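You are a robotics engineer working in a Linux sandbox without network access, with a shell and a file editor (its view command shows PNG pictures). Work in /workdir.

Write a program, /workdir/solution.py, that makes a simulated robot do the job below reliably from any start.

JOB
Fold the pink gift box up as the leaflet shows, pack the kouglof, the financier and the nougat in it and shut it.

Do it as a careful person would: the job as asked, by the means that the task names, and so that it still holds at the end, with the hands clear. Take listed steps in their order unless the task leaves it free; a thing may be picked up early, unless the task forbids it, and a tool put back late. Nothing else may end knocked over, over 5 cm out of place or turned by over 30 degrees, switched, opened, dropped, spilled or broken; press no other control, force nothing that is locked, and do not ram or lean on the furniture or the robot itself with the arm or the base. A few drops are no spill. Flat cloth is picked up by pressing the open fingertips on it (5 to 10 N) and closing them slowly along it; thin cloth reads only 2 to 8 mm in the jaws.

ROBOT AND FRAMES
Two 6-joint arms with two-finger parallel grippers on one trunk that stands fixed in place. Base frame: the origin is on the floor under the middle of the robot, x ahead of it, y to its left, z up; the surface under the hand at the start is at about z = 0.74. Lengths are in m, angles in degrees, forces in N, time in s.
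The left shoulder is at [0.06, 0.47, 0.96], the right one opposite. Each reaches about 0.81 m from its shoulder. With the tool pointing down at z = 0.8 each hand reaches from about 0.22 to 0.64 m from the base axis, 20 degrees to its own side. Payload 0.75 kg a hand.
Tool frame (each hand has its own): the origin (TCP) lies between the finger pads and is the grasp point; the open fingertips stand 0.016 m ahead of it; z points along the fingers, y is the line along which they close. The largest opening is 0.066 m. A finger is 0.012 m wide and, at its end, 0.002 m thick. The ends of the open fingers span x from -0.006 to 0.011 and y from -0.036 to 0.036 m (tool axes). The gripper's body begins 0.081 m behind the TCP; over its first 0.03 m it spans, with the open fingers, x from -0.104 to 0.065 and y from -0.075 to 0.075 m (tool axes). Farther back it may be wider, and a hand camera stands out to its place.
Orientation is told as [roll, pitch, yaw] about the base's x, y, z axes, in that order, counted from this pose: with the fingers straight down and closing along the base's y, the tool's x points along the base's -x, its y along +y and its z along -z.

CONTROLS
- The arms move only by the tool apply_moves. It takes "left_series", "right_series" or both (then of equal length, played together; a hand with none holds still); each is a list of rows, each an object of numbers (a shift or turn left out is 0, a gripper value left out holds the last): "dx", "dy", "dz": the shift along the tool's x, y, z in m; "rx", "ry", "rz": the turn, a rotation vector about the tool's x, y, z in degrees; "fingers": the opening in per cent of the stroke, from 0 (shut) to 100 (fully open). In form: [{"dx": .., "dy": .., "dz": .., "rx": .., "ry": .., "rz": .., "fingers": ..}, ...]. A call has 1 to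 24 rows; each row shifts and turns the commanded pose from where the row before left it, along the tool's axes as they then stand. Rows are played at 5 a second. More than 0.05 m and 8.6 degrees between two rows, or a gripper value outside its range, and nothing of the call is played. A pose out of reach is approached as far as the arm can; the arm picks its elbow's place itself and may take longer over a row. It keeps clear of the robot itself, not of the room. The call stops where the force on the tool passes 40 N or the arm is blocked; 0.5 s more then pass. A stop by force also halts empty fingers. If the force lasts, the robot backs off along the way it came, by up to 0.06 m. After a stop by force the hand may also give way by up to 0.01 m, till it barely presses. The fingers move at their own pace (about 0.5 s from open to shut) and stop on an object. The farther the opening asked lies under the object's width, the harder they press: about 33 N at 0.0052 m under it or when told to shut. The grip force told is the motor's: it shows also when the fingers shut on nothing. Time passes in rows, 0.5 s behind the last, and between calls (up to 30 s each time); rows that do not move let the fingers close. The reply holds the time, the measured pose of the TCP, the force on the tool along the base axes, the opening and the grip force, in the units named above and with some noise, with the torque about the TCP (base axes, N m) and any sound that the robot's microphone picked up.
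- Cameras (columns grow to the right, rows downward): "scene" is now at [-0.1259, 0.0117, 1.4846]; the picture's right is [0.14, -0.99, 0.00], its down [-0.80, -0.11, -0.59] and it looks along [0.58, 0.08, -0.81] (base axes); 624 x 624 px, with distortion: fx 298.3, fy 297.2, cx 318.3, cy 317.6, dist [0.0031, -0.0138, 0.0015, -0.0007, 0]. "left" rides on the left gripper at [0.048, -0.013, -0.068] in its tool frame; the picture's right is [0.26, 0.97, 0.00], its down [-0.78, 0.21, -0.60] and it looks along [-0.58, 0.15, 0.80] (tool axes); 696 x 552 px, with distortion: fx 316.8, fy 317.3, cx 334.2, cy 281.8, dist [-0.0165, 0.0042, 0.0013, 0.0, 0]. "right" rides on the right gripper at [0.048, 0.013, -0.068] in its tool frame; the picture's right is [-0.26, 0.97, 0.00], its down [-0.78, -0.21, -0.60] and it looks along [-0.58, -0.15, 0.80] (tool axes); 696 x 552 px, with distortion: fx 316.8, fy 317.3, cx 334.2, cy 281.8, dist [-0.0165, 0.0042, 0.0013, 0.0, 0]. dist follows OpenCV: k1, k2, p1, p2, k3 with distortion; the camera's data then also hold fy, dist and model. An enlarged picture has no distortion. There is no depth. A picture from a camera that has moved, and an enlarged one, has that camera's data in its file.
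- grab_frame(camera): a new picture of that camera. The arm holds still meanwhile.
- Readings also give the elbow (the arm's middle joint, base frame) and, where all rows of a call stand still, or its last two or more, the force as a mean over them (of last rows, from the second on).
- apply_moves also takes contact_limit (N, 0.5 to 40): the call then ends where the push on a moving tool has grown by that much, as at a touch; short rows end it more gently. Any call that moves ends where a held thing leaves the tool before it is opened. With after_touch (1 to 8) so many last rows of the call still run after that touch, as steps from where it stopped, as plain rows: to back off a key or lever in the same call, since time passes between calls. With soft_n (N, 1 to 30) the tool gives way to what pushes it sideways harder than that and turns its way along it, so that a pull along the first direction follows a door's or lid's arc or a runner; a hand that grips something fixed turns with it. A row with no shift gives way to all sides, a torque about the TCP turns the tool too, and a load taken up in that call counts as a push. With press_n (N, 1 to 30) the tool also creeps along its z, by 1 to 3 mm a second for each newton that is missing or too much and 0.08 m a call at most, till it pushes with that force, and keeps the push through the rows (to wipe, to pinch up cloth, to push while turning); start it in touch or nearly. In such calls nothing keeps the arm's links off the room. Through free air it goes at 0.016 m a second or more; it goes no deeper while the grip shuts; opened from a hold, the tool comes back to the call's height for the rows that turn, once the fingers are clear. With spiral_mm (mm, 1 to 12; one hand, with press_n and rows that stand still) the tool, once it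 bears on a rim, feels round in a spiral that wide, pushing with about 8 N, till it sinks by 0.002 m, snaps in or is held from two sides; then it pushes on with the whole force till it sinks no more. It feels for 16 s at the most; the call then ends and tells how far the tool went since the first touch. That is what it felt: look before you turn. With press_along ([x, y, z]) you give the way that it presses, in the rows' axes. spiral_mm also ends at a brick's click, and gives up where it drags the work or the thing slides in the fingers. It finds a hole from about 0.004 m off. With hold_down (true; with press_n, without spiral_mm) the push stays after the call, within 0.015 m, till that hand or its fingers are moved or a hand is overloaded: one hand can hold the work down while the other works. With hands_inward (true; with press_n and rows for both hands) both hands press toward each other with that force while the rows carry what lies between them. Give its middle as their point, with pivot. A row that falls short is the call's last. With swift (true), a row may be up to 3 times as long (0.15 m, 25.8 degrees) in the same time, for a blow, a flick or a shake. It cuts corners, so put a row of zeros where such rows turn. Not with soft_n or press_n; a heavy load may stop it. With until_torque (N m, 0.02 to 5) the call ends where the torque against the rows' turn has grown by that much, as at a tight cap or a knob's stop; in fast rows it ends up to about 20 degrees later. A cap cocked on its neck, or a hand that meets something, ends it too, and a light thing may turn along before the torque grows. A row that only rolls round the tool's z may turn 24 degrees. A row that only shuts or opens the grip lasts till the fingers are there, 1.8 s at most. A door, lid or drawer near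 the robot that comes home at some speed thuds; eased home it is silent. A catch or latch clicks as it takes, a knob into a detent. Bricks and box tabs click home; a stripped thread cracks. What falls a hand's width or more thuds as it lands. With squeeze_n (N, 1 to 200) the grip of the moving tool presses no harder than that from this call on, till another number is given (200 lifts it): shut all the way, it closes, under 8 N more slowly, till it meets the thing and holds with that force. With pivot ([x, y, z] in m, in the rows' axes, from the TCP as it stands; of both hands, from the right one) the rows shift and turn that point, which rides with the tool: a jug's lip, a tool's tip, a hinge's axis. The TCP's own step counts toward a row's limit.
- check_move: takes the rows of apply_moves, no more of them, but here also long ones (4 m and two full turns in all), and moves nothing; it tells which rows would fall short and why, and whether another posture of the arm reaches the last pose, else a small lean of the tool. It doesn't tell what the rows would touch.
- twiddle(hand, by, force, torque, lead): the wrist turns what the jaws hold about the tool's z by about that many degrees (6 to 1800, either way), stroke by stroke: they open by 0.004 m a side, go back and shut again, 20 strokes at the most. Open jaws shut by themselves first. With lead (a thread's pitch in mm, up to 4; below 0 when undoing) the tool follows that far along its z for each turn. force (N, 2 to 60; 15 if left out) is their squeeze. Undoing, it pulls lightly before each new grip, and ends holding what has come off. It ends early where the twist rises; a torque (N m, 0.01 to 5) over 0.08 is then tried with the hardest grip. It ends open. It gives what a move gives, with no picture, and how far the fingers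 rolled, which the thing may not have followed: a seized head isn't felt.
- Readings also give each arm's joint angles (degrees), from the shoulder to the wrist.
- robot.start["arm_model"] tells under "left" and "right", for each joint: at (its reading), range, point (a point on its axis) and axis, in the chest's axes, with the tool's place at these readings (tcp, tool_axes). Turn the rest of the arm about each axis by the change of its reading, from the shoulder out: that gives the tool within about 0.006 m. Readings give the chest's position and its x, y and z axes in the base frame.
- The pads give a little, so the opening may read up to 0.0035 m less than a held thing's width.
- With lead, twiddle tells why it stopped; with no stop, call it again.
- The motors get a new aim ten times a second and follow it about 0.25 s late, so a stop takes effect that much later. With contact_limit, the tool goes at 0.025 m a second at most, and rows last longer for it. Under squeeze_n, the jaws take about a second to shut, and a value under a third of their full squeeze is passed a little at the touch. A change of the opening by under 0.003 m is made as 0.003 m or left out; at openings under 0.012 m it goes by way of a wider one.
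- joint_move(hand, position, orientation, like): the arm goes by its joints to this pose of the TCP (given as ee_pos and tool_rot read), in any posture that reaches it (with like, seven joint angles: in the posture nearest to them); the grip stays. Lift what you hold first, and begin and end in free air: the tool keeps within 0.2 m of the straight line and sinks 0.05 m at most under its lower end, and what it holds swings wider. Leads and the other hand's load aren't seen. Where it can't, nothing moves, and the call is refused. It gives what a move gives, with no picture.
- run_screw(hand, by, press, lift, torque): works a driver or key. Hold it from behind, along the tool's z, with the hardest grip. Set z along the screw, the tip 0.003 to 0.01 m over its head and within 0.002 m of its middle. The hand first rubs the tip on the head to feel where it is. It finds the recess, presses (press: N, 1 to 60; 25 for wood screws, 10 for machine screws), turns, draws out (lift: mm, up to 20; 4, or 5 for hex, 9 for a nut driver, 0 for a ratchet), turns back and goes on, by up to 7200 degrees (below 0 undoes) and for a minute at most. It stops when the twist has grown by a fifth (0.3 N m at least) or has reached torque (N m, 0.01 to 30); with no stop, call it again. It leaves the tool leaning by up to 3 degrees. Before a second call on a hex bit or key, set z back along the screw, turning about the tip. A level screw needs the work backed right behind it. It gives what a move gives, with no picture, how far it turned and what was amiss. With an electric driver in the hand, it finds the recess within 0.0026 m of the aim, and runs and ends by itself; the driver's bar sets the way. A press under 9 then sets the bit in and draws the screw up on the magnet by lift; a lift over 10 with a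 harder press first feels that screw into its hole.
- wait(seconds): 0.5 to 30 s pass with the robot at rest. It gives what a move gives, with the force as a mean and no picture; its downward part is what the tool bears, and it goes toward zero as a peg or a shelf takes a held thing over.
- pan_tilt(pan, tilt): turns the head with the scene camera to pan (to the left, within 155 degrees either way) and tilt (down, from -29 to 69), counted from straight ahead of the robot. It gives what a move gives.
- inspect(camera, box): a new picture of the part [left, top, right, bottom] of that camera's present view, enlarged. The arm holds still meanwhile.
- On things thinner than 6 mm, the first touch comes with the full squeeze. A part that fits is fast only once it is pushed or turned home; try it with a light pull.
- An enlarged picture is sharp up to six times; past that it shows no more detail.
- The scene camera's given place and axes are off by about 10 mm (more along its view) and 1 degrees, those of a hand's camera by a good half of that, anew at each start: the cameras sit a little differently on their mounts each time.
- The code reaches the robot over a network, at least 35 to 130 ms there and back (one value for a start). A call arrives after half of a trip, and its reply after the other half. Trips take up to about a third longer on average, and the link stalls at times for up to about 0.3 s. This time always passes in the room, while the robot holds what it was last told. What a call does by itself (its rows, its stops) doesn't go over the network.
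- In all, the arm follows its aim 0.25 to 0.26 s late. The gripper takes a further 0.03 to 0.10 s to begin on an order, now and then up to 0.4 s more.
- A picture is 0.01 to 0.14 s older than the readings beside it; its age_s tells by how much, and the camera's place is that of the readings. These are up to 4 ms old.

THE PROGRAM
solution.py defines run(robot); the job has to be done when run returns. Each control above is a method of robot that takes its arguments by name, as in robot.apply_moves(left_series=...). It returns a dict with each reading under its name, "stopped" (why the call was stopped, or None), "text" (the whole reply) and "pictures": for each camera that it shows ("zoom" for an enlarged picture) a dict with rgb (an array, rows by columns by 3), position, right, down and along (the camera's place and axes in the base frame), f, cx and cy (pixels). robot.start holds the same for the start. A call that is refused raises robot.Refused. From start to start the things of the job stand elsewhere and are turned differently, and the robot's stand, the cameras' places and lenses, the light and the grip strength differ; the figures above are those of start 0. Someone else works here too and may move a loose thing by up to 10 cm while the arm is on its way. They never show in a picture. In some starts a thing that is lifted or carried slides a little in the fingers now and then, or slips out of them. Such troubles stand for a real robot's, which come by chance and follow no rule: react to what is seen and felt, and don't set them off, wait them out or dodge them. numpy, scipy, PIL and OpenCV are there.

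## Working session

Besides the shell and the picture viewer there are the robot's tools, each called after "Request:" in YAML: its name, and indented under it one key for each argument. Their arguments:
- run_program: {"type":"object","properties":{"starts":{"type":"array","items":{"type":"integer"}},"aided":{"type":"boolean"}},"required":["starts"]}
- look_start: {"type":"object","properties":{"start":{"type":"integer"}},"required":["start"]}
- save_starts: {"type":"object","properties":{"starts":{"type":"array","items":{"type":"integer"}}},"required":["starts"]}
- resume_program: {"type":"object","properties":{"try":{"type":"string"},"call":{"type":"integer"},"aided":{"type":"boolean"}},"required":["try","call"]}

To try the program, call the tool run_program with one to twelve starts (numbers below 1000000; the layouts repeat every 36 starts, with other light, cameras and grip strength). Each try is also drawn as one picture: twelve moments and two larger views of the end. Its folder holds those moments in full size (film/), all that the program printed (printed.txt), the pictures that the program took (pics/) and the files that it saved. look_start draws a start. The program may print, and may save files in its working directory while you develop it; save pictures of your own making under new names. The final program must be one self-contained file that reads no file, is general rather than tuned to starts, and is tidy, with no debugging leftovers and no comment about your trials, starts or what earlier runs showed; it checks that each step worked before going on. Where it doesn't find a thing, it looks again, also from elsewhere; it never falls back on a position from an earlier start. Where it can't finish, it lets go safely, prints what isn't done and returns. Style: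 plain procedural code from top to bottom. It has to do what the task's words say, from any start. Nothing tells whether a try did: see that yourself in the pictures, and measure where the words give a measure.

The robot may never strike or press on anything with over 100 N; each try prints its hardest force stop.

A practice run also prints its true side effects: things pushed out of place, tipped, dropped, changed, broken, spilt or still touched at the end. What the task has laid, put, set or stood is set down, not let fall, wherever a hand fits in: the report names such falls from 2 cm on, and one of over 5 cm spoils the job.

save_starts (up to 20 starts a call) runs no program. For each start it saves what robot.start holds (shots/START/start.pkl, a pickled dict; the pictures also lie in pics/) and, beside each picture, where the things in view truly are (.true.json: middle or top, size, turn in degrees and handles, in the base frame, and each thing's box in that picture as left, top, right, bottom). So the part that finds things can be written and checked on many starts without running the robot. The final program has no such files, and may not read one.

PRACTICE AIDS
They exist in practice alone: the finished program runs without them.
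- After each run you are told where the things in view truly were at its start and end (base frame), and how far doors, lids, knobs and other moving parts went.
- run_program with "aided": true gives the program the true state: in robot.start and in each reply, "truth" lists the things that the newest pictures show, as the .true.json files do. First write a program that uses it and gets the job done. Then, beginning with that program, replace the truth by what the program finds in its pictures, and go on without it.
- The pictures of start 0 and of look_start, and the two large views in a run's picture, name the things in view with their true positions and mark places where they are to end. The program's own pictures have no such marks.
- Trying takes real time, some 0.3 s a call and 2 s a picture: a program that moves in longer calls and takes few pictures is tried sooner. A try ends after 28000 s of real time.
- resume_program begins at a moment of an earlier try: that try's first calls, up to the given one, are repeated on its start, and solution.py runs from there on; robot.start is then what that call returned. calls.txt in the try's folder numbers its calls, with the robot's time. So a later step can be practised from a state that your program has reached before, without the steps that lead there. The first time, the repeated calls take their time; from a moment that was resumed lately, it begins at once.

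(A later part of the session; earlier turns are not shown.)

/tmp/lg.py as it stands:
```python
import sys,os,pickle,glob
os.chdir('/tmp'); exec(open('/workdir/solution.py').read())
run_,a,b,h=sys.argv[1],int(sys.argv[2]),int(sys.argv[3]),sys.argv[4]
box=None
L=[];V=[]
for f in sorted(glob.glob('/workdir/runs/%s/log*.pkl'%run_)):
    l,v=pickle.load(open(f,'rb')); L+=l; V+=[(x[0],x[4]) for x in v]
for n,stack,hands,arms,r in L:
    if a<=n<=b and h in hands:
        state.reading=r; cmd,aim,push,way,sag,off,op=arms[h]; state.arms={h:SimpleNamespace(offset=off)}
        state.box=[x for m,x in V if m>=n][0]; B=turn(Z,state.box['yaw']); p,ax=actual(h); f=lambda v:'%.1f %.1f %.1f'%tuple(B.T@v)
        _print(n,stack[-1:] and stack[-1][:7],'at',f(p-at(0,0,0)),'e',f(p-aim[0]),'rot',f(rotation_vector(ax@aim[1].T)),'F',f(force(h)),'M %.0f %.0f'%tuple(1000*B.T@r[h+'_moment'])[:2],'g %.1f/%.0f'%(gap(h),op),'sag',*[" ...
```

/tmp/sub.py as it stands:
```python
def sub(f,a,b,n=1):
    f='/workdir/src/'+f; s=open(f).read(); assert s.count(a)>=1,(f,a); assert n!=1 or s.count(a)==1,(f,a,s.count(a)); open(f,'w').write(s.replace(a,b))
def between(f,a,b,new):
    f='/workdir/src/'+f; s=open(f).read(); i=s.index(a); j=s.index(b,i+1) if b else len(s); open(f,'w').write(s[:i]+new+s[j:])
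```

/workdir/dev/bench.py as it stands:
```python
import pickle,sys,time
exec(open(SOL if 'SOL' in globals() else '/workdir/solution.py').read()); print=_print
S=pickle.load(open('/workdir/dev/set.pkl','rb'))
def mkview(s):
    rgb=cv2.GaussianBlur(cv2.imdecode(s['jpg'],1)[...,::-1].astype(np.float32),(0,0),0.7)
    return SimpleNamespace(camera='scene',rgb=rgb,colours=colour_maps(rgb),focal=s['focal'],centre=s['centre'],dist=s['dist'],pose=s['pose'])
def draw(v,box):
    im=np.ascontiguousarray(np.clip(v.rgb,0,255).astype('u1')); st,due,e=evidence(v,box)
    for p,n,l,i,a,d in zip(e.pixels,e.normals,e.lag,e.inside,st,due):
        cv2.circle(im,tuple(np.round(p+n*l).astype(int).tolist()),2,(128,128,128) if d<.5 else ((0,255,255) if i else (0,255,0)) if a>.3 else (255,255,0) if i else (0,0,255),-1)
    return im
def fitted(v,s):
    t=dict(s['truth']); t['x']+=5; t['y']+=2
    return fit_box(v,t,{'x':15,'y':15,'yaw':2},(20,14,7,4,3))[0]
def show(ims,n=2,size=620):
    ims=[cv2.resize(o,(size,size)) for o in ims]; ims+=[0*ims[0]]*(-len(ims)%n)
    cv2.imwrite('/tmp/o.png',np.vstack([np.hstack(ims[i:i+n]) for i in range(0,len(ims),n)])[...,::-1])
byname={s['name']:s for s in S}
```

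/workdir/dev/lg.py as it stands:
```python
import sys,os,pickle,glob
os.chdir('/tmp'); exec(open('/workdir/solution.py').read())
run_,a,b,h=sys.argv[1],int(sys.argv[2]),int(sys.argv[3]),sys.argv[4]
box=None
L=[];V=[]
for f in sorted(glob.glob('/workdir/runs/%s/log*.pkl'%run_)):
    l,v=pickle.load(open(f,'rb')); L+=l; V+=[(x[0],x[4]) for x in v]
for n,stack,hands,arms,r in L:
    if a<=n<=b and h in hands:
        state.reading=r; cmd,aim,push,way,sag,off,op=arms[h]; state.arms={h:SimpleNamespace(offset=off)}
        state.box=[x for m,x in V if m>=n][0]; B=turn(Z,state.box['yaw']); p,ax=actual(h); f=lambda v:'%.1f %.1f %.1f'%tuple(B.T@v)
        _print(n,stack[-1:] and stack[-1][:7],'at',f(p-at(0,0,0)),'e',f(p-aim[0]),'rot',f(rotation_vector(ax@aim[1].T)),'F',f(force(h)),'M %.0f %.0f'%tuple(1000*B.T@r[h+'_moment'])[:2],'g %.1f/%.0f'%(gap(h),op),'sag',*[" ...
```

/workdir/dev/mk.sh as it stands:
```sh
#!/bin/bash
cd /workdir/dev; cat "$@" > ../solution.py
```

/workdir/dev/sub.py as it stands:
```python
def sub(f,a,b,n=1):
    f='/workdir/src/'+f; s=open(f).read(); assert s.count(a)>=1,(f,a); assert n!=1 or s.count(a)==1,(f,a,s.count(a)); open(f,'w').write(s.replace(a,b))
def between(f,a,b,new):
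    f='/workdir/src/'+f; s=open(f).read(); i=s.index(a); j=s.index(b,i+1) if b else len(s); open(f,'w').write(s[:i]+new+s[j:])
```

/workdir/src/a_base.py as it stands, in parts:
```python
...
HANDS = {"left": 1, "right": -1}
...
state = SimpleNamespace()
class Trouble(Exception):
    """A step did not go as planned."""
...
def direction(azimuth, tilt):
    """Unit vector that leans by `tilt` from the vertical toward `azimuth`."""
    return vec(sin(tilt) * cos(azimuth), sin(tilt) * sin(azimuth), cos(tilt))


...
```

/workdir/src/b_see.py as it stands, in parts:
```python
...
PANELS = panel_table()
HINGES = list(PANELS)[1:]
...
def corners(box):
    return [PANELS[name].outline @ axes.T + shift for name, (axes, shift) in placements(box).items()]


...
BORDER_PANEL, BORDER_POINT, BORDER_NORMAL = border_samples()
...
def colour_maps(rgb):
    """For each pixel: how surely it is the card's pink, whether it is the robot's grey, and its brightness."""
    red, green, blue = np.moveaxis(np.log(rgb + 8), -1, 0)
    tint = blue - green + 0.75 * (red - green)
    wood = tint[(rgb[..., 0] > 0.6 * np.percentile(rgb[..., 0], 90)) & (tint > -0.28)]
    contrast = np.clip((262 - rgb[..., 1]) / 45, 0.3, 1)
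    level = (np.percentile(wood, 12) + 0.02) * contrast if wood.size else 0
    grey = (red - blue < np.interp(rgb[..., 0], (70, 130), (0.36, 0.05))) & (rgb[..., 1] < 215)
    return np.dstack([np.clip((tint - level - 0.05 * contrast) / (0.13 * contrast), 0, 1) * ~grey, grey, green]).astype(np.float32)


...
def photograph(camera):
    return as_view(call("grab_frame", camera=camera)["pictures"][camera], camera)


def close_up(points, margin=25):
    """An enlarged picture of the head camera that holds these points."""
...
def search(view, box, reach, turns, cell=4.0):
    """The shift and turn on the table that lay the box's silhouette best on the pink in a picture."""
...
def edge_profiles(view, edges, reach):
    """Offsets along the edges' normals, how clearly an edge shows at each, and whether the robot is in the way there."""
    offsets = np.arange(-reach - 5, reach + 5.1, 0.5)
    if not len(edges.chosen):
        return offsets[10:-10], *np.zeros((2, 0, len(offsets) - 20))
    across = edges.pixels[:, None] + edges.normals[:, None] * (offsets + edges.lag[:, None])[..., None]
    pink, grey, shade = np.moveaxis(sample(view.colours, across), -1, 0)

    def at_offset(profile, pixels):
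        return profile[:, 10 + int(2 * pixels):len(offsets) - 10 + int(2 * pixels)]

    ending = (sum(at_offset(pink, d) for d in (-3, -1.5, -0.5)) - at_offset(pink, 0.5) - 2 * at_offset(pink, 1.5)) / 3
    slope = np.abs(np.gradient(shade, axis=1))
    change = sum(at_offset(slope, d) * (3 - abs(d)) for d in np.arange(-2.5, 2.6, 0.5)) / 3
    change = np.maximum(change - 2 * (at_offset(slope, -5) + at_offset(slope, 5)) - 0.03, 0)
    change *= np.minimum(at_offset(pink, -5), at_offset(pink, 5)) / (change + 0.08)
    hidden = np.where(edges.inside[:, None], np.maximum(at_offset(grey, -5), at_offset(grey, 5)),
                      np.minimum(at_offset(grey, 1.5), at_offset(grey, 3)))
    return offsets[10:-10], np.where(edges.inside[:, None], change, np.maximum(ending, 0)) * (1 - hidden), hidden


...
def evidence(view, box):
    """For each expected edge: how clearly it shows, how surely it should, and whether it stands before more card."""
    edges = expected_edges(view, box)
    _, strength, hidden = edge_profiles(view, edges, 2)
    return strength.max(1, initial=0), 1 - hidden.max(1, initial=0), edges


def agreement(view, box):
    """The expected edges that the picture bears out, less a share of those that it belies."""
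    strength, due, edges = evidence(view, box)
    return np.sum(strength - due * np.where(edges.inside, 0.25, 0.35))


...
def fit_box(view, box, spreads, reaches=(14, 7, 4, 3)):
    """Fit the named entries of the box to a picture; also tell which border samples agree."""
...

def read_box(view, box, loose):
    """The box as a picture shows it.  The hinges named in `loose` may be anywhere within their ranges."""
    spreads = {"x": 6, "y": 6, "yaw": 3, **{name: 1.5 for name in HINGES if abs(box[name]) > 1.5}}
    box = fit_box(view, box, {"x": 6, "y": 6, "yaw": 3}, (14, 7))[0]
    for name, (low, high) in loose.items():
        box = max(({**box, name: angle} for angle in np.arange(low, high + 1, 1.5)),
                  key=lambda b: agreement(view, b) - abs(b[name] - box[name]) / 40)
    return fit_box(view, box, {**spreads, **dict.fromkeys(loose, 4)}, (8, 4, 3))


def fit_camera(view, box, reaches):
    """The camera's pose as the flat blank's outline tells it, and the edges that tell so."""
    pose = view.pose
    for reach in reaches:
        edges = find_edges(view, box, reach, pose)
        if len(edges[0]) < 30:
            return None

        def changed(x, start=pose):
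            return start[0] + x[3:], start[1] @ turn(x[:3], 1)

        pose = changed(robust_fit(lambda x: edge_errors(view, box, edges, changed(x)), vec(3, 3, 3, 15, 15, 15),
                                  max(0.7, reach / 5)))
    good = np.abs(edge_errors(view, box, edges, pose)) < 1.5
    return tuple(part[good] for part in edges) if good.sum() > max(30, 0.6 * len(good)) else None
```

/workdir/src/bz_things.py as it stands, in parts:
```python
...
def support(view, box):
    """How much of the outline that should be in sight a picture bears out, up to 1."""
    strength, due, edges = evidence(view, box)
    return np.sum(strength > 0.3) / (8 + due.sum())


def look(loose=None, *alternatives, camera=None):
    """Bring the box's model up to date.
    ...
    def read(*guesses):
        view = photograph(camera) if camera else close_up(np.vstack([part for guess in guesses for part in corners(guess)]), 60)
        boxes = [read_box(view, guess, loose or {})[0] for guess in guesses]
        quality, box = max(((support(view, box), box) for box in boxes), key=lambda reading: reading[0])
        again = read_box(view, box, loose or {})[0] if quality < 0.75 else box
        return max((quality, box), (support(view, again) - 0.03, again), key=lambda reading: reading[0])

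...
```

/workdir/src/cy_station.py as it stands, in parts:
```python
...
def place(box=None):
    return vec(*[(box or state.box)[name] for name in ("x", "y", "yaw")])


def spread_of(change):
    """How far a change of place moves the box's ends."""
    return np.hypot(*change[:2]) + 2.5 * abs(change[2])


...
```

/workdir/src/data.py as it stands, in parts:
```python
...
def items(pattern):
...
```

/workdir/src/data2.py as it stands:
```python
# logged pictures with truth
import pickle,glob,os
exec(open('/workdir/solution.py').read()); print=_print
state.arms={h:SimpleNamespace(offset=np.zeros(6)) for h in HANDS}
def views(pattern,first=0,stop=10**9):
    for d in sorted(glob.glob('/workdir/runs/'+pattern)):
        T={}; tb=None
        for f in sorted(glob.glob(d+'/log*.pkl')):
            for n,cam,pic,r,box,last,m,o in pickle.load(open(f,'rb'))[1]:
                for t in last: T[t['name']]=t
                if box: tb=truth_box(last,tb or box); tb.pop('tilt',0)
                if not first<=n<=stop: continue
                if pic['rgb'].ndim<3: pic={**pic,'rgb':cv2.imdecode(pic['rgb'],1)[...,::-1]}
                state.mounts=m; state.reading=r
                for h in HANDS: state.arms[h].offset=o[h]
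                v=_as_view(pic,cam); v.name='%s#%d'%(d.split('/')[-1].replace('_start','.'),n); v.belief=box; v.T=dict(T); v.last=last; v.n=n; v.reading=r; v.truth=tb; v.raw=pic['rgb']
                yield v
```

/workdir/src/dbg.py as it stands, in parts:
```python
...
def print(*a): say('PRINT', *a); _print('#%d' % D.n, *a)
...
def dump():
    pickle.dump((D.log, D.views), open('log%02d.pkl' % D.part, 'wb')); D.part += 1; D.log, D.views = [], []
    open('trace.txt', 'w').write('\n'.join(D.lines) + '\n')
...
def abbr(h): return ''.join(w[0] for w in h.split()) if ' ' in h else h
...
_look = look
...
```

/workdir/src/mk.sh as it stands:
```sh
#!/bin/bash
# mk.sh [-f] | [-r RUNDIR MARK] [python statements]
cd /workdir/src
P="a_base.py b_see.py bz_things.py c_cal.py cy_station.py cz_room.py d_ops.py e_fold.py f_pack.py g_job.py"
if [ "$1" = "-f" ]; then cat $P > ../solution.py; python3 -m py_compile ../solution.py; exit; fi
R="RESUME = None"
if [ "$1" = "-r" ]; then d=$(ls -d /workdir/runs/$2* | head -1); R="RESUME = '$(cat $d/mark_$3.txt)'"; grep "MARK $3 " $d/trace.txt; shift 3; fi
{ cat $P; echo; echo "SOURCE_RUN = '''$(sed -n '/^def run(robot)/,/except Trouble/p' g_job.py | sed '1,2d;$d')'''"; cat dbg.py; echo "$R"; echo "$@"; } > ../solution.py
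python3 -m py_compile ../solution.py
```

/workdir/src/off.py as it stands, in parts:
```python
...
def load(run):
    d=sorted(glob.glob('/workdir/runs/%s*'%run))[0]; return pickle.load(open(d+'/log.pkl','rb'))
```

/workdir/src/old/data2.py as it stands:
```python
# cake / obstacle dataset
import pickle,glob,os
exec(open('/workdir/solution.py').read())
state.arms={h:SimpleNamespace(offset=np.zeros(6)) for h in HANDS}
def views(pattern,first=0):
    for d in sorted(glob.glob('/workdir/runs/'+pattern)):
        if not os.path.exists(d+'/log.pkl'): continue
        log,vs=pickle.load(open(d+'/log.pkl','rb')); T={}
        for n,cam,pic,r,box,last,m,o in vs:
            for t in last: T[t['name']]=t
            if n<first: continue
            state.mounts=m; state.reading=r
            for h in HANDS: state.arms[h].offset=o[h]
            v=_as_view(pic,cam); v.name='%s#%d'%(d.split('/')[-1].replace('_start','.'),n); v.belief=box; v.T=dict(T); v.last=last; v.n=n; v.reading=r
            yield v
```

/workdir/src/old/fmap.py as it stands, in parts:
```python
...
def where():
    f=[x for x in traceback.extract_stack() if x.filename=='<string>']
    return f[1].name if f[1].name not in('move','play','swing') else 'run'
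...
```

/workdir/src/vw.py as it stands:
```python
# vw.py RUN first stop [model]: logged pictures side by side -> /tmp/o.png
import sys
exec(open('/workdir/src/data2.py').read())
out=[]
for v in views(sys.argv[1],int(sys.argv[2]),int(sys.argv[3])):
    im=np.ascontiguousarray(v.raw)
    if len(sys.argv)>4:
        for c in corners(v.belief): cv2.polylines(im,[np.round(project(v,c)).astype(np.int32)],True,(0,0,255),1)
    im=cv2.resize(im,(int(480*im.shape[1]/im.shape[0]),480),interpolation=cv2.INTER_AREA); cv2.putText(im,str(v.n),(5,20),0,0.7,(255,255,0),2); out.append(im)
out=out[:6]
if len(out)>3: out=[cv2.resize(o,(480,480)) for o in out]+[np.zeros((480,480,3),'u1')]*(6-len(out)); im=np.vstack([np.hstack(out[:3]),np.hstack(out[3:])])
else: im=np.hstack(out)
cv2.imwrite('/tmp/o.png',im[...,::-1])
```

View /tmp/o.png

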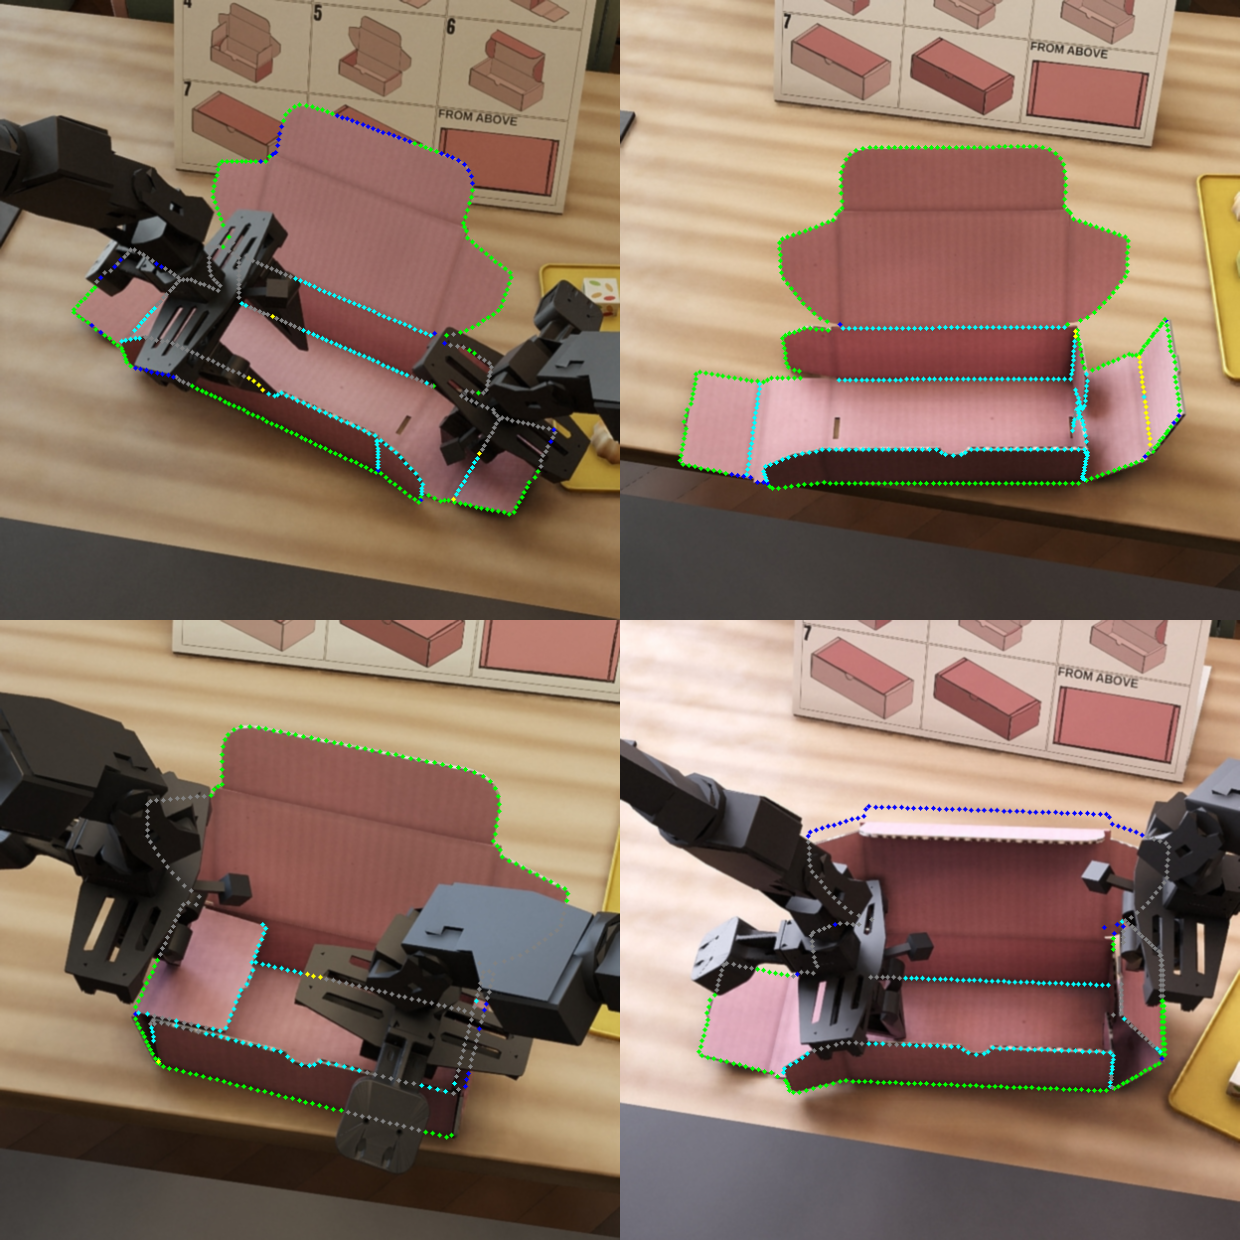

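```bash
cd /workdir/src; cat > /tmp/p.py <<'E'
exec(open('/tmp/sub.py').read())
sub('b_see.py','''    return offsets[10:-10], np.where(edges.inside[:, None], change, np.maximum(ending, 0)) * (1 - hidden), hidden''',
'''    return offsets[10:-10], np.where(edges.inside[:, None], change, np.maximum(ending, 0.6 * change)) * (1 - hidden), hidden''')
between('b_see.py','def read_box','def fit_camera','''RANGES = {"front": (0, 150), "back": (0, 150), "lid": (-50, 93), "flap": (-25, 125), "ear": (-45, 160),
          "wing": (-10, 175), "outer": (0, 92), "top": (0, 100), "inner": (0, 125)}


def doubtful(view, box):
    """The hinges that carry a panel whose edges a picture does not bear out."""
    strength, due, edges = evidence(view, box)
    missed = np.bincount(BORDER_PANEL[edges.chosen], np.maximum(due - 0.5, 0) * np.where(strength > 0.3, -0.6, 2), len(PANELS))
    names = {name for name, count in zip(PANELS, missed) if count > 3}
    for name in reversed(HINGES):
        if name in names:
            names.add(PANELS[name].parent)
    return [name for name in HINGES if name in names]


def sweep(view, box, name, low, high, toll=0):
    """The box with one hinge at the angle that fits a picture best, and the gain by that; a turn has to gain more than `toll`.

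    The panel that follows may go along or keep its direction.
    """
    follower = {"back": "lid", "lid": "flap", "left outer": "left inner", "right outer": "right inner",
                "left top": "left inner", "right top": "right inner"}.get(name)

    def turned(angle, share):
        return {**box, name: angle, **({follower: box[follower] - share * (angle - box[name])} if share else {})}

    def merit(guess):
        change = abs(guess[name] - box[name])
        return agreement(view, guess) - change / 40 - toll * min(1, change / 12)

    step = 1.5 if name in ("back", "lid") else 3
    guesses = [turned(angle, share) for angle in np.arange(low, high + 1, step) for share in ((0, 1) if follower and toll else (0,))]
    return max([box] + [guess for guess in guesses if not follower or guess[follower] == box[follower]
                        or 0 <= np.searchsorted(RANGES[follower.split()[-1]], guess[follower]) == 1], key=merit)


def read_box(view, box, loose):
    """The box as a picture shows it.  The hinges named in `loose` may be anywhere within their ranges."""
    def refined(box, loose):
        spreads = {"x": 6, "y": 6, "yaw": 3, **{name: 1.5 for name in HINGES if abs(box[name]) > 1.5}}
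        return fit_box(view, box, {**spreads, **dict.fromkeys(loose, 4)}, (8, 4, 3))[0]

    box = fit_box(view, box, {"x": 6, "y": 6, "yaw": 3}, (14, 7))[0]
    for name, (low, high) in loose.items():
        box = sweep(view, box, name, low, high)
    box = refined(box, loose)
    for _ in range(3):
        names = doubtful(view, box)
        guesses = [(sweep(view, box, name, *RANGES[name.split()[-1]], 4), name) for name in names]
        guesses = sorted(((agreement(view, guess), name) for guess, name in guesses if abs(guess[name] - box[name]) > 3), reverse=True)
        if not guesses:
            break
        for _, name in guesses:
            box = sweep(view, box, name, *RANGES[name.split()[-1]], 4)
        box = refined(box, [name for _, name in guesses])
    return box


''')
sub('bz_things.py','''read_box(view, guess, loose or {})[0] for''','''read_box(view, guess, loose or {}) for''')
sub('bz_things.py','''again = read_box(view, box, loose or {})[0] if''','''again = read_box(view, box, loose or {}) if''')
E
python3 /tmp/p.py; ./mk.sh; cat > /workdir/dev/b2.py <<'E'
exec(open('/workdir/dev/bench.py').read())
import collections,multiprocessing as mp
cv2.setNumThreads(1)
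def one(s):
    v=mkview(s); t0=time.process_time(); b=read_box(v,dict(s['belief']),{}); dt=time.process_time()-t0
    t=fitted(v,s)
    return dict(name=s['name'],b=b,t=t,dt=dt,q=support(v,b),qt=support(v,t),a=agreement(v,b),at=agreement(v,t))
pat=sys.argv[1] if len(sys.argv)>1 else '08'
sel=[s for s in S if re.match(pat,s['name'])]
with mp.Pool(2) as p: R=p.map(one,sel,4)
pickle.dump(R,open('/tmp/R.pkl','wb'))
bad=collections.Counter(); was=collections.Counter(); tot=collections.Counter(); new=collections.Counter()
for r,s in zip(R,sel):
    for h in s['fresh']:
        k=h.replace('left ','').replace('right ',''); tot[k]+=1
        w=abs(s['belief'][h]-s['truth'][h])>9; n=abs(r['b'][h]-s['truth'][h])>9
        was[k]+=w; bad[k]+=n; new[k]+=n and not w
print(len(R),'time %.2f'%np.mean([r['dt'] for r in R]),'max %.1f'%max(r['dt'] for r in R))
print('; '.join('%s %d: %d->%d (new %d)'%(k,tot[k],was[k],bad[k],new[k]) for k in tot))
e=np.array([spread_of(place(r['b'])-place(r['t'])) for r in R]); print('place err',np.percentile(e,[50,80,95,99]).round(1),'search fails',sum(r['at']>r['a']+8 for r in R))
E
time OMP_NUM_THREADS=1 OPENBLAS_NUM_THREADS=1 python3 /workdir/dev/b2.py 084
```

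```text
219 time 1.65 max 10.5
front 208: 22->4 (new 2); back 198: 14->9 (new 4); lid 152: 24->16 (new 3); flap 108: 48->16 (new 1); wing 246: 11->9 (new 6); front ear 323: 25->16 (new 1); back ear 293: 17->16 (new 1); outer 307: 21->1 (new 0); top 286: 23->20 (new 0); inner 250: 27->18 (new 5)
place err [ 0.4  0.7  1.5 26.2] search fails 32
real	3m16.754s
user	6m18.551s
sys	0m1.326s
```

```bash
cd /workdir/src; cat > /workdir/dev/b3.py <<'E'
exec(open('/workdir/dev/bench.py').read())
R=pickle.load(open('/tmp/R.pkl','rb'))
for r in R:
    s=byname[r['name']]
    bad=[h for h in s['fresh'] if abs(r['b'][h]-s['truth'][h])>9 and (h.split()[-1] not in ('top',))]
    if bad: print(r['name'],'q %.2f/%.2f a %.0f/%.0f e%.0f'%(r['q'],r['qt'],r['a'],r['at'],spread_of(place(r['b'])-place(r['t']))),*['%s %.0f>%.0f!%.0f'%(abbr(h),s['belief'][h],r['b'][h],s['truth'][h]) for h in bad])
E
python3 /workdir/dev/b3.py
```

```text
084.13#151 q 0.94/0.93 a 100/100 e0 lid 5>3!20 flap 24>17!-0
084.13#159 q 0.95/0.96 a 99/105 e0 lbe 0>0!-28 rbe 0>0!-28
084.13#297 q 0.89/0.91 a 139/141 e0 li 0>0!43
084.13#346 q 0.94/0.90 a 118/118 e1 lfe 0>-42!-25 rfe 0>-9!-25
084.13#457 q 0.99/0.92 a 128/124 e0 ri 43>41!12
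084.13#507 q 0.96/0.92 a 128/119 e1 lfe -11>26!147
084.13#517 q 0.96/0.93 a 132/131 e1 lbe -14>-16!148
084.13#529 q 0.90/0.66 a 114/74 e1 li 19>41!75
084.13#564 q 0.98/1.02 a 115/107 e0 lfe 86>45!89
084.13#575 q 0.89/0.53 a 114/36 e1 lw 0>12!0 li 99>100!45
084.13#588 q 0.86/0.96 a 87/80 e0 lo 53>54!89 li 66>66!86
084.13#764 q 0.87/0.97 a 156/190 e0 lid -5>-6!-27 flap 1>1!28 ri 93>93!84
084.13#767 q 0.93/1.03 a 163/184 e0 lid -5>-16!-37 flap 1>57!89
084.13#771 q 0.94/0.95 a 170/160 e0 lid -5>-7!-17
084.13#779 q 0.92/1.00 a 122/138 e1 flap 48>-20!116 ri 93>96!84
084.13#781 q 0.91/1.10 a 112/114 e2 lid -7>48!61 flap 48>90!113 ri 93>102!84
084.13#785 q 0.81/1.02 a 98/110 e1 lid -7>90!76 flap 48>83!103 rw 104>65!102
084.13#816 q 1.04/1.11 a 130/150 e1 flap 102>102!88
084.16#147 q 0.92/0.92 a 74/86 e0 flap 5>6!48
084.16#171 q 0.93/1.04 a 67/95 e0 back 45>110!146 lid 3>11!-44 lbe 0>0!-28 rbe 0>0!-28 rw 0>99!-7
084.16#388 q 0.96/0.98 a 119/130 e0 lfe 0>32!-40
084.16#435 q 0.95/0.95 a 140/151 e0 rbe -12>-12!145
084.16#449 q 0.94/0.93 a 160/167 e1 ri 38>38!22
084.16#520 q 0.98/0.78 a 141/83 e0 ri 22>84!20
084.16#546 q 0.30/0.95 a -7/188 e36 front 90>57!89 back 85>52!88 lid -15>82!-14 flap 19>28!75 li 19>114!19
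084.16#576 q 0.99/1.04 a 146/141 e1 lfe -19>23!152
084.16#586 q 0.97/1.00 a 151/155 e1 lbe -10>-10!145
084.16#598 q 1.00/0.80 a 164/112 e1 li 19>90!80
084.16#609 q 0.00/0.00 a -33/-140 e720 back 89>129!89 lid -12>43!-11 flap 19>122!75
084.3#137 q 0.95/0.94 a 96/113 e0 back 48>47!37 lid 5>3!20 flap 24>18!-0
084.3#146 q 0.79/0.90 a 49/90 e0 back 42>126!150 lid 13>1!-50 flap 8>15!3 lbe 0>0!-39 rbe 0>0!-39 rw 0>0!-10
084.3#177 q 0.35/0.90 a -8/118 e30 front 0>60!0 back 83>90!80 lid -20>32!-23
084.3#241 q 0.95/0.90 a 156/153 e0 li 0>120!42
084.3#287 q 0.93/0.94 a 135/134 e1 lfe 0>30!-28
084.3#325 q 0.95/0.95 a 144/139 e2 lfe 0>54!-31
084.3#336 q 0.93/0.95 a 115/138 e2 front 68>68!148 lfe -6>-6!-28 rfe 0>0!-28
084.5#125 q 0.89/0.88 a 71/83 e0 flap 6>6!49
084.5#141 q 0.93/0.93 a 116/116 e0 lid 5>3!17 flap 26>18!1
084.5#150 q 0.64/0.91 a 45/101 e1 back 43>120!149 lid 11>11!-48 lbe 0>0!-36 rbe 0>0!-36 rw 0>0!-10
084.5#289 q 0.97/0.96 a 139/136 e1 lfe 0>44!-21
084.5#335 q 0.98/0.97 a 162/172 e0 rbe -18>-18!141
084.5#411 q 0.96/0.98 a 165/171 e0 rfe 86>86!76
084.5#437 q 0.92/0.91 a 149/154 e0 rfe 86>86!61 ri 99>99!30
084.8#143 q 0.84/0.95 a 60/112 e1 back 51>126!149 lid 3>2!-49 lbe 0>0!-36 rbe 0>0!-36 rw 0>108!-12
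084.8#172 q 0.96/0.95 a 141/140 e0 rbe -20>-7!-18
084.8#280 q 0.88/0.93 a 123/136 e1 front 18>138!147 lfe 0>-5!-26 rfe 0>-7!-26
084.8#322 q 0.94/0.94 a 155/168 e0 rbe -19>-19!142
084.8#333 q 0.99/0.99 a 153/153 e0 ri 18>84!71
084.8#387 q 1.02/1.02 a 148/149 e0 ri 43>40!9
084.8#435 q 0.93/0.95 a 131/140 e0 lfe -11>-8!151
084.8#457 q 0.97/0.98 a 160/150 e0 li 18>89!78
084.8#486 q 0.97/0.97 a 132/126 e0 li 46>46!33
084.8#697 q 0.90/0.98 a 150/141 e1 flap 48>100!116 rw 103>188!102
084.8#703 q 0.84/0.97 a 122/119 e1 back 87>128!91 lid -18>-21!79 flap 48>46!100 lw 105>122!102 rw 103>164!102
```

```bash
cd /workdir/src; cat > /tmp/p.py <<'E'
exec(open('/tmp/sub.py').read())
sub('b_see.py','''whether it is the robot's grey, and its brightness."""''','''whether it is the robot's grey, its brightness, and whether the robot is near."""''')
sub('b_see.py','''    return np.dstack([np.clip((tint - level - 0.05 * contrast) / (0.13 * contrast), 0, 1) * ~grey, grey, green]).astype(np.float32)''',
'''    pink = np.clip((tint - level - 0.05 * contrast) / (0.13 * contrast), 0, 1) * ~grey
    robot = cv2.dilate(cv2.erode(np.uint8(grey), np.ones((5, 5))), np.ones((17, 17)))
    return np.dstack([pink, grey, green, robot]).astype(np.float32)''')
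sub('b_see.py','pink, grey, shade = ','pink, grey, shade, robot = ')
sub('b_see.py','''    return offsets[10:-10], np.where(edges.inside[:, None], change, np.maximum(ending, 0.6 * change)) * (1 - hidden), hidden''',
'''    strength = np.where(edges.inside[:, None], change, np.maximum(ending, 0.6 * change)) * (1 - hidden)
    return offsets[10:-10], strength, np.maximum(hidden, at_offset(robot, 0))''')
sub('b_see.py','''    return strength.max(1, initial=0), 1 - hidden.max(1, initial=0), edges''','''    strength = strength.max(1, initial=0)
    return strength, np.maximum(1 - hidden.max(1, initial=0), strength > 0.3), edges''')
sub('b_see.py','''"""For each expected edge: how clearly it shows, how surely it should, and whether it stands before more card."""''','''"""For each expected edge: how clearly it shows and how surely it should; and the edges themselves."""''')
between('b_see.py','def sweep','def fit_camera','''def sweep(view, box, name, low, high, toll=0):
    """The box with one hinge at the angle that fits a picture best; a turn has to gain more than `toll`.

    The panel that follows may go along or keep its direction.
    """
    follower = FOLLOWERS.get(name)

    def merit(guess):
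        change = abs(guess[name] - box[name])
        return agreement(view, guess) - change / 40 - toll * min(1, change / 12)

    guesses = [{**box, name: angle} for angle in np.arange(low, high + 1, 1.5 if name in ("back", "lid") else 3)]
    if follower:
        low, high = RANGES[follower.split()[-1]]
        guesses += [{**guess, follower: angle} for guess in guesses
                    for angle in [box[follower] + box[name] - guess[name]] if low < angle < high]
    return max([box] + guesses, key=merit)


def refined(view, box, loose):
    spreads = {"x": 6, "y": 6, "yaw": 3, **{name: 1.5 for name in HINGES if abs(box[name]) > 1.5}}
    return fit_box(view, box, {**spreads, **dict.fromkeys(loose, 4)}, (8, 4, 3))[0]


def read_box(view, box, loose):
    """The box as a picture shows it.  The hinges named in `loose` may be anywhere within their ranges."""
    box = fit_box(view, box, {"x": 6, "y": 6, "yaw": 3}, (14, 7))[0]
    for name, (low, high) in loose.items():
        box = sweep(view, box, name, low, high)
    return refined(view, box, loose)


def revised(view, box, toll):
    """The box with those hinges set right that a picture shows to have turned unawares."""
    for _ in range(4):
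        guesses = [(sweep(view, box, name, *RANGES[name.split()[-1]], toll), name) for name in doubtful(view, box)]
        guesses = [(agreement(view, guess), name, guess) for guess, name in guesses if abs(guess[name] - box[name]) > 3]
        if not guesses:
            break
        _, name, guess = max(guesses)
        box = refined(view, guess, [name, FOLLOWERS.get(name, name)])
    return box


''')
sub('b_see.py','''"inner": (0, 125)}
''','''"inner": (0, 125)}
FOLLOWERS = {"back": "lid", "lid": "flap", **{side + part: side + " inner" for side in HANDS for part in (" outer", " top")}}
''')
E
python3 /tmp/p.py; ./mk.sh; cat >> /workdir/dev/bench.py <<'E'
PEEK=set()
for d in glob.glob('/workdir/runs/*/trace.txt') if (glob:=__import__('glob')) else ():
    r=d.split('/')[-2].replace('_start','.')
    for l in open(d):
        m=re.match(r' *(\d+) +(peak|L\d*) ',l)
        if m: PEEK.add('%s#%s'%(r,m[1]))
S=[s for s in S if s['name'] not in PEEK]
E
sed -i "s/b=read_box(v,dict(s\['belief'\]),{});/b=read_box(v,dict(s['belief']),{}); b=revised(v,b,5) if support(v,b)>0.55 else b;/" /workdir/dev/b2.py
time OMP_NUM_THREADS=1 OPENBLAS_NUM_THREADS=1 python3 /workdir/dev/b2.py '08|071';python3 /workdir/dev/b3.py
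```

```text
364 time 0.56 max 6.4
front 336: 16->3 (new 0); back 327: 12->10 (new 0); lid 271: 18->14 (new 1); flap 192: 43->13 (new 0); wing 403: 3->3 (new 0); front ear 515: 24->17 (new 2); back ear 450: 19->13 (new 1); outer 492: 17->2 (new 0); top 437: 16->16 (new 3); inner 412: 15->11 (new 0)
place err [ 0.4  0.7  1.3 59.2] search fails 53
071.10#117 q 0.94/0.93 a 90/90 e0 flap 22>16!6
071.10#410 q 0.98/0.96 a 202/200 e0 ri 108>46!64
071.10#467 q 0.96/0.96 a 145/158 e0 rbe 79>79!89
071.10#500 q 0.92/0.92 a 139/145 e1 rbe 79>79!89
071.10#510 q 0.93/0.93 a 146/152 e0 rbe 79>79!89
071.10#522 q 0.94/0.84 a 152/112 e0 rbe 79>79!89
071.10#615 q 0.84/0.80 a 110/77 e0 li 92>92!65 rbe 79>79!89
071.13#128 q 0.96/0.96 a 103/104 e0 lid 5>3!14 flap 21>14!4
071.16#365 q 0.95/0.92 a 180/198 e0 ri 38>38!22
071.16#508 q 0.96/0.97 a 173/179 e1 rfe 83>35!88 rbe 84>16!85 ri 92>92!64
071.3#155 q 0.29/0.92 a -20/136 e9 back 150>153!87 lid -48>-46!-25 lbe -42>-43!-22 rw -11>-11!0
071.3#367 q 0.55/0.93 a 42/155 e20 rfe 85>85!3
071.3#507 q 0.96/0.96 a 136/161 e0 ro 90>92!38
071.3#639 q 0.94/0.96 a 128/154 e0 ro 90>92!35
071.5#164 q 0.36/0.93 a 4/129 e1 back 149>151!88 lid -48>-46!-16 lbe -41>-41!-22
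071.5#353 q 0.21/0.98 a -48/167 e35 rfe 85>85!25
071.5#487 q 0.95/0.95 a 192/185 e0 ri 108>47!64
071.5#610 q 0.94/0.97 a 148/156 e0 ri 92>83!65
071.8#161 q 0.43/0.92 a 10/146 e0 back 150>149!86 lid -50>-51!-26 lbe -42>-42!-22
071.8#295 q 0.94/0.95 a 140/152 e1 lfe -14>-11!-1
080.10#131 q 0.93/0.93 a 78/80 e0 lid 5>2!17 flap 26>19!4
080.10#312 q 0.93/0.94 a 128/138 e0 rfe 85>85!96
080.10#321 q 0.93/0.93 a 138/147 e0 rfe 86>86!96
080.10#333 q 0.89/0.89 a 134/144 e0 rfe 86>86!96
080.10#353 q 0.95/0.96 a 170/188 e0 rfe 86>86!96
080.10#759 q 0.79/0.85 a 120/139 e0 flap 91>79!41
080.10#783 q 0.78/0.85 a 71/116 e0 lid 91>95!51 flap 92>92!40
080.13#132 q 0.96/0.96 a 104/104 e0 lid 5>3!14 flap 21>14!2
080.13#291 q 0.93/0.93 a 118/130 e1 lfe -14>-11!-1
080.16#356 q 0.95/0.92 a 169/174 e0 ri 38>38!22
080.3#128 q 0.25/0.93 a -30/99 e0 back 86>86!149 lid -24>-24!-48 rbe -21>-21!-42 rw 0>0!-9
080.3#130 q 0.26/0.95 a -29/96 e0 back 86>85!149 lid -24>-25!-48 lbe -21>-21!-42 rbe -21>-21!-42 rw 0>0!-9
080.3#135 q 0.71/0.93 a 67/139 e0 back 99>100!87 lid 15>31!-26 lbe -7>-7!-25
080.3#139 q 0.68/0.97 a 58/142 e1 back 100>100!87 lid 17>32!-26
080.8#296 q 0.17/0.88 a -56/126 e89 front 87>86!30 lfe -14>-14!0 rfe -14>-14!0
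080.8#348 q 0.14/0.83 a -60/115 e78 front 87>88!38 lfe -14>-14!0 rfe -14>-14!-0
080.8#402 q 0.19/0.88 a -49/123 e59 front 87>86!47 lfe -14>-14!0 rfe -14>-13!-0
084.13#151 q 0.96/0.96 a 103/104 e0 lid 5>3!20 flap 24>17!-0
084.13#575 q 0.87/0.53 a 103/35 e1 li 99>101!45
084.13#590 q 0.88/0.94 a 118/135 e0 li 66>65!49
084.13#816 q 0.96/0.96 a 125/142 e0 flap 102>102!88
084.16#197 q 0.47/0.77 a 13/66 e1 back 84>82!59
084.16#209 q 0.53/0.92 a 39/114 e0 back 83>79!65 flap 21>21!83
084.16#449 q 0.94/0.93 a 160/167 e1 ri 38>38!22
084.16#539 q 0.97/0.80 a 139/91 e1 rfe 98>98!89
084.16#546 q 0.06/0.94 a -100/187 e56 flap 19>19!75
084.16#609 q 0.00/0.00 a -128/-140 e720 flap 19>19!75
084.3#137 q 0.97/0.97 a 97/115 e0 back 48>47!37 lid 5>3!20 flap 24>18!-0
084.5#141 q 0.97/0.96 a 119/120 e0 lid 5>3!17 flap 26>18!1
084.5#437 q 0.91/0.90 a 148/154 e0 rfe 86>86!61 ri 99>94!30
real	1m59.368s
user	3m52.639s
sys	0m1.947s
```

```bash
cd /workdir/src; cat > /tmp/p.py <<'E'
exec(open('/tmp/sub.py').read())
between('b_see.py','def revised','def fit_camera','''def revised(view, box, suspects=()):
    """The box with those hinges set right that a picture shows to have turned unawares."""
    names = suspects
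    for _ in range(5):
        guesses = [(sweep(view, box, name, *RANGES[name.split()[-1]], 5), name) for name in {*names, *doubtful(view, box)}]
        guesses = [(agreement(view, guess), name, guess) for guess, name in guesses if abs(guess[name] - box[name]) > 3]
        if not guesses:
            break
        _, name, guess = max(guesses)
        box = refined(view, guess, [name, FOLLOWERS.get(name, name)])
        names = [other for _, other, _ in guesses if other != name]
    return box


''')
between('bz_things.py','def look',None,'''def look(loose=None, *alternatives, camera=None, suspects=()):
    """Bring the box's model up to date.

    `loose` gives the range of each hinge that may have turned far, each alternative other angles that hinges may have taken;
    the hinges in `suspects` are checked even if the picture casts no doubt on them.
    """
    def picture(guesses):
        return photograph(camera) if camera else close_up(np.vstack([part for guess in guesses for part in corners(guess)]), 60)

    def best(boxes):
        return max(boxes, key=lambda box: agreement(view, box))

    guesses = [state.box, *[{**state.box, **angles} for angles in alternatives]]
    view = picture(guesses)
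    box = best([read_box(view, guess, loose or {}) for guess in guesses])
    if support(view, box) > 0.7:
        box = revised(view, box, suspects)
    if support(view, box) < 0.78:
        overview = photograph("scene")
        guesses = [state.box, *[search(overview, guess, 130, range(-40, 41, 4))[0] for guess in (state.box, box)]]
        view = picture(guesses)
        box = best([box] + [read_box(view, guess, loose or {}) for guess in guesses])
        box = best([revised(view, refined(view, guess, ()), suspects) for guess in (box, state.box)[:1 + (support(view, box) < 0.7)]])
    if support(view, box) < 0.45:
        raise Trouble("the box is not in sight")
    state.box, state.support = box, support(view, box)
''')
E
python3 /tmp/p.py; ./mk.sh; python3 - <<'E'
s=open('/workdir/dev/b2.py').read()
a=s.index("    v=mkview(s); t0"); b=s.index("    t=fitted")
s=s[:a]+'''    global photograph,close_up
    v=mkview(s); t0=time.process_time(); state.box=dict(s['belief']); photograph=close_up=lambda *a:v
    try: _look(suspects=HINGES if len(sys.argv)>2 else ())
    except Trouble: pass
    b=state.box; dt=time.process_time()-t0
'''+s[b:]
s=s.replace("with mp.Pool","if len(sys.argv)>2: N={r['name'] for r in pickle.load(open('/tmp/R0.pkl','rb')) if any(abs(r['b'][h]-byname[r['name']]['truth'][h])>9 for h in byname[r['name']]['fresh'])}; sel=[s for i,s in enumerate(sel) if s['name'] in N or i%6==0]\nwith mp.Pool")
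open('/workdir/dev/b2.py','w').write(s)
E
cp /tmp/R.pkl /tmp/R0.pkl; time OMP_NUM_THREADS=1 OPENBLAS_NUM_THREADS=1 python3 /workdir/dev/b2.py '08|071' all;python3 /workdir/dev/b3.py
```

```text
108 time 5.68 max 27.6
front 100: 6->0 (new 0); back 98: 11->3 (new 0); lid 77: 14->8 (new 1); flap 53: 19->11 (new 1); wing 119: 3->4 (new 2); front ear 152: 17->13 (new 6); back ear 134: 12->10 (new 1); outer 148: 10->1 (new 0); top 139: 14->13 (new 1); inner 126: 11->8 (new 1)
place err [0.4 0.6 0.9 2.2] search fails 9
071.10#117 q 0.94/0.93 a 90/90 e0 flap 22>16!6
071.10#327 q 0.87/0.86 a 139/151 e0 rfe 86>82!91
071.10#410 q 0.98/0.96 a 202/200 e0 ri 108>46!64
071.10#467 q 0.96/0.96 a 157/158 e0 rbe 79>78!89
071.10#500 q 0.93/0.92 a 146/145 e1 rbe 79>79!89
071.10#510 q 0.94/0.93 a 152/152 e0 rbe 79>79!89
071.10#522 q 0.95/0.84 a 156/112 e0 rbe 79>79!89
071.10#615 q 0.93/0.80 a 134/77 e0 li 92>82!65 rbe 79>79!89
071.13#128 q 0.96/0.96 a 103/104 e0 lid 5>3!14 flap 21>14!4
071.16#508 q 0.97/0.97 a 180/179 e0 ri 92>86!64
071.3#639 q 0.95/0.96 a 148/154 e1 ro 90>23!35 ri 92>15!87
071.5#487 q 0.95/0.95 a 199/185 e0 rfe 86>34!86 ri 108>48!64
071.5#610 q 0.93/0.97 a 155/156 e0 rfe 86>47!83 ri 92>83!65
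071.8#504 q 0.96/0.84 a 180/125 e0 rbe 85>99!89
080.10#131 q 0.93/0.93 a 78/80 e0 lid 5>2!17 flap 26>19!4
080.10#312 q 0.94/0.94 a 139/138 e0 rfe 85>85!96
080.10#321 q 0.93/0.93 a 147/147 e0 rfe 86>86!96
080.10#333 q 0.90/0.89 a 149/144 e0 rfe 86>79!96
080.10#759 q 0.79/0.85 a 126/139 e1 flap 91>78!41
080.10#783 q 0.81/0.85 a 130/116 e1 rw 103>84!102
080.13#132 q 0.96/0.96 a 104/104 e0 lid 5>3!14 flap 21>14!2
080.3#128 q 0.84/0.93 a 65/99 e0 back 86>109!149 lid -24>13!-48 flap 14>61!15 rbe -21>-21!-42 rw 0>0!-9
080.3#130 q 0.95/0.95 a 90/96 e0 lbe -21>-18!-42 rbe -21>-21!-42 rw 0>0!-9
080.3#135 q 0.93/0.93 a 137/139 e0 lbe -7>-7!-25
080.3#139 q 0.68/0.97 a 59/142 e1 back 100>100!87 lid 17>32!-26
080.8#296 q 0.88/0.88 a 126/126 e0 lfe -14>-14!0
080.8#348 q 0.84/0.83 a 114/115 e0 lfe -14>-14!0
080.8#402 q 0.87/0.88 a 121/123 e1 lfe -14>-14!0
084.13#151 q 0.96/0.96 a 103/104 e0 lid 5>3!20 flap 24>17!-0
084.13#575 q 0.86/0.53 a 117/35 e1 lfe 86>20!87 li 99>101!45
084.13#816 q 0.93/0.96 a 170/142 e1 lid 77>82!92 flap 102>102!88 lw 104>175!102
084.16#539 q 0.97/0.80 a 147/91 e1 rfe 98>99!89
084.16#609 q 0.00/0.00 a -128/-140 e720 flap 19>19!75
084.3#137 q 0.97/0.97 a 97/115 e0 back 48>47!37 lid 5>3!20 flap 24>18!-0
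084.5#141 q 0.97/0.96 a 128/120 e0 flap 26>-24!1
084.5#329 q 0.96/0.97 a 168/173 e0 rfe 85>82!94
084.5#437 q 0.91/0.90 a 149/154 e0 rfe 86>86!61 ri 99>94!30
real	5m25.084s
user	10m23.103s
sys	0m0.275s
```

```bash
cd /workdir/src; python3 vw.py 084_start5 382 398 m; python3 /tmp/lg.py 084_start5 383 396 right
```

```text
384 square_ at 184.6 43.2 154.3 e 72.1 15.9 44.9 rot -1.5 1.1 -28.2 F 2.6 -3.8 -0.2 M 38 -16 g 30.0/30 sag 0.0 0.0 0.0 0.0 0.0 0.0
385 square_ at 112.2 25.4 110.5 e -0.3 -1.8 1.1 rot 0.2 -0.2 0.3 F 4.1 -4.0 -0.7 M 44 23 g 30.0/30 sag 0.0 0.0 0.0 0.0 0.0 0.0
386 square_ at 110.5 26.2 92.3 e -2.0 -1.1 2.9 rot 0.3 0.1 0.3 F -1.2 0.1 0.9 M 13 -43 g 30.0/30 sag 0.0 0.0 0.0 0.0 0.0 0.0
387 square_ at 113.3 27.0 87.6 e 0.8 -0.2 -1.8 rot -0.3 -0.1 -0.3 F 0.4 -1.7 1.2 M 56 -30 g 30.0/30 sag 0.2 -0.2 -0.0 -0.1 0.0 -0.0
388 square_ at 113.7 28.1 87.4 e 1.2 0.8 -2.1 rot 0.0 -0.2 0.0 F -4.6 3.9 -0.4 M 13 -43 g 30.0/30 sag 0.1 -0.0 -0.1 -0.0 0.1 0.1
389 square_ at 112.3 26.4 89.5 e -0.2 -0.8 0.0 rot 0.1 -0.1 0.2 F -4.4 3.9 -1.0 M 16 -23 g 30.0/30 sag 0.1 0.1 -0.1 -0.1 0.1 0.0
390 square_ at 111.0 31.2 35.8 e 1.4 -0.1 1.1 rot -0.2 0.1 0.1 F 4.2 -3.2 0.3 M -49 8 g 30.0/30 sag 0.1 0.1 -0.1 -0.1 0.1 0.0
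391 square_ at 108.9 32.5 36.1 e -0.8 1.3 1.5 rot 0.2 0.7 -0.0 F 0.9 -1.5 2.0 M 33 -46 g 2.2/0 sag 0.1 0.1 -0.1 -0.1 0.1 0.0
392 square_ at 109.3 19.4 27.8 e -0.3 -1.6 2.4 rot -0.4 0.6 -0.0 F -3.9 10.3 6.8 M 0 -61 g 2.2/0 sag 0.1 0.1 -0.1 -0.1 0.1 0.0
395 square_ at 112.2 2.0 94.6 e -1.1 -0.7 -0.9 rot -0.2 0.0 0.1 F -2.8 3.9 -1.0 M 30 -5 g 24.0/24 sag 0.1 0.1 -0.1 -0.1 0.1 0.0
```

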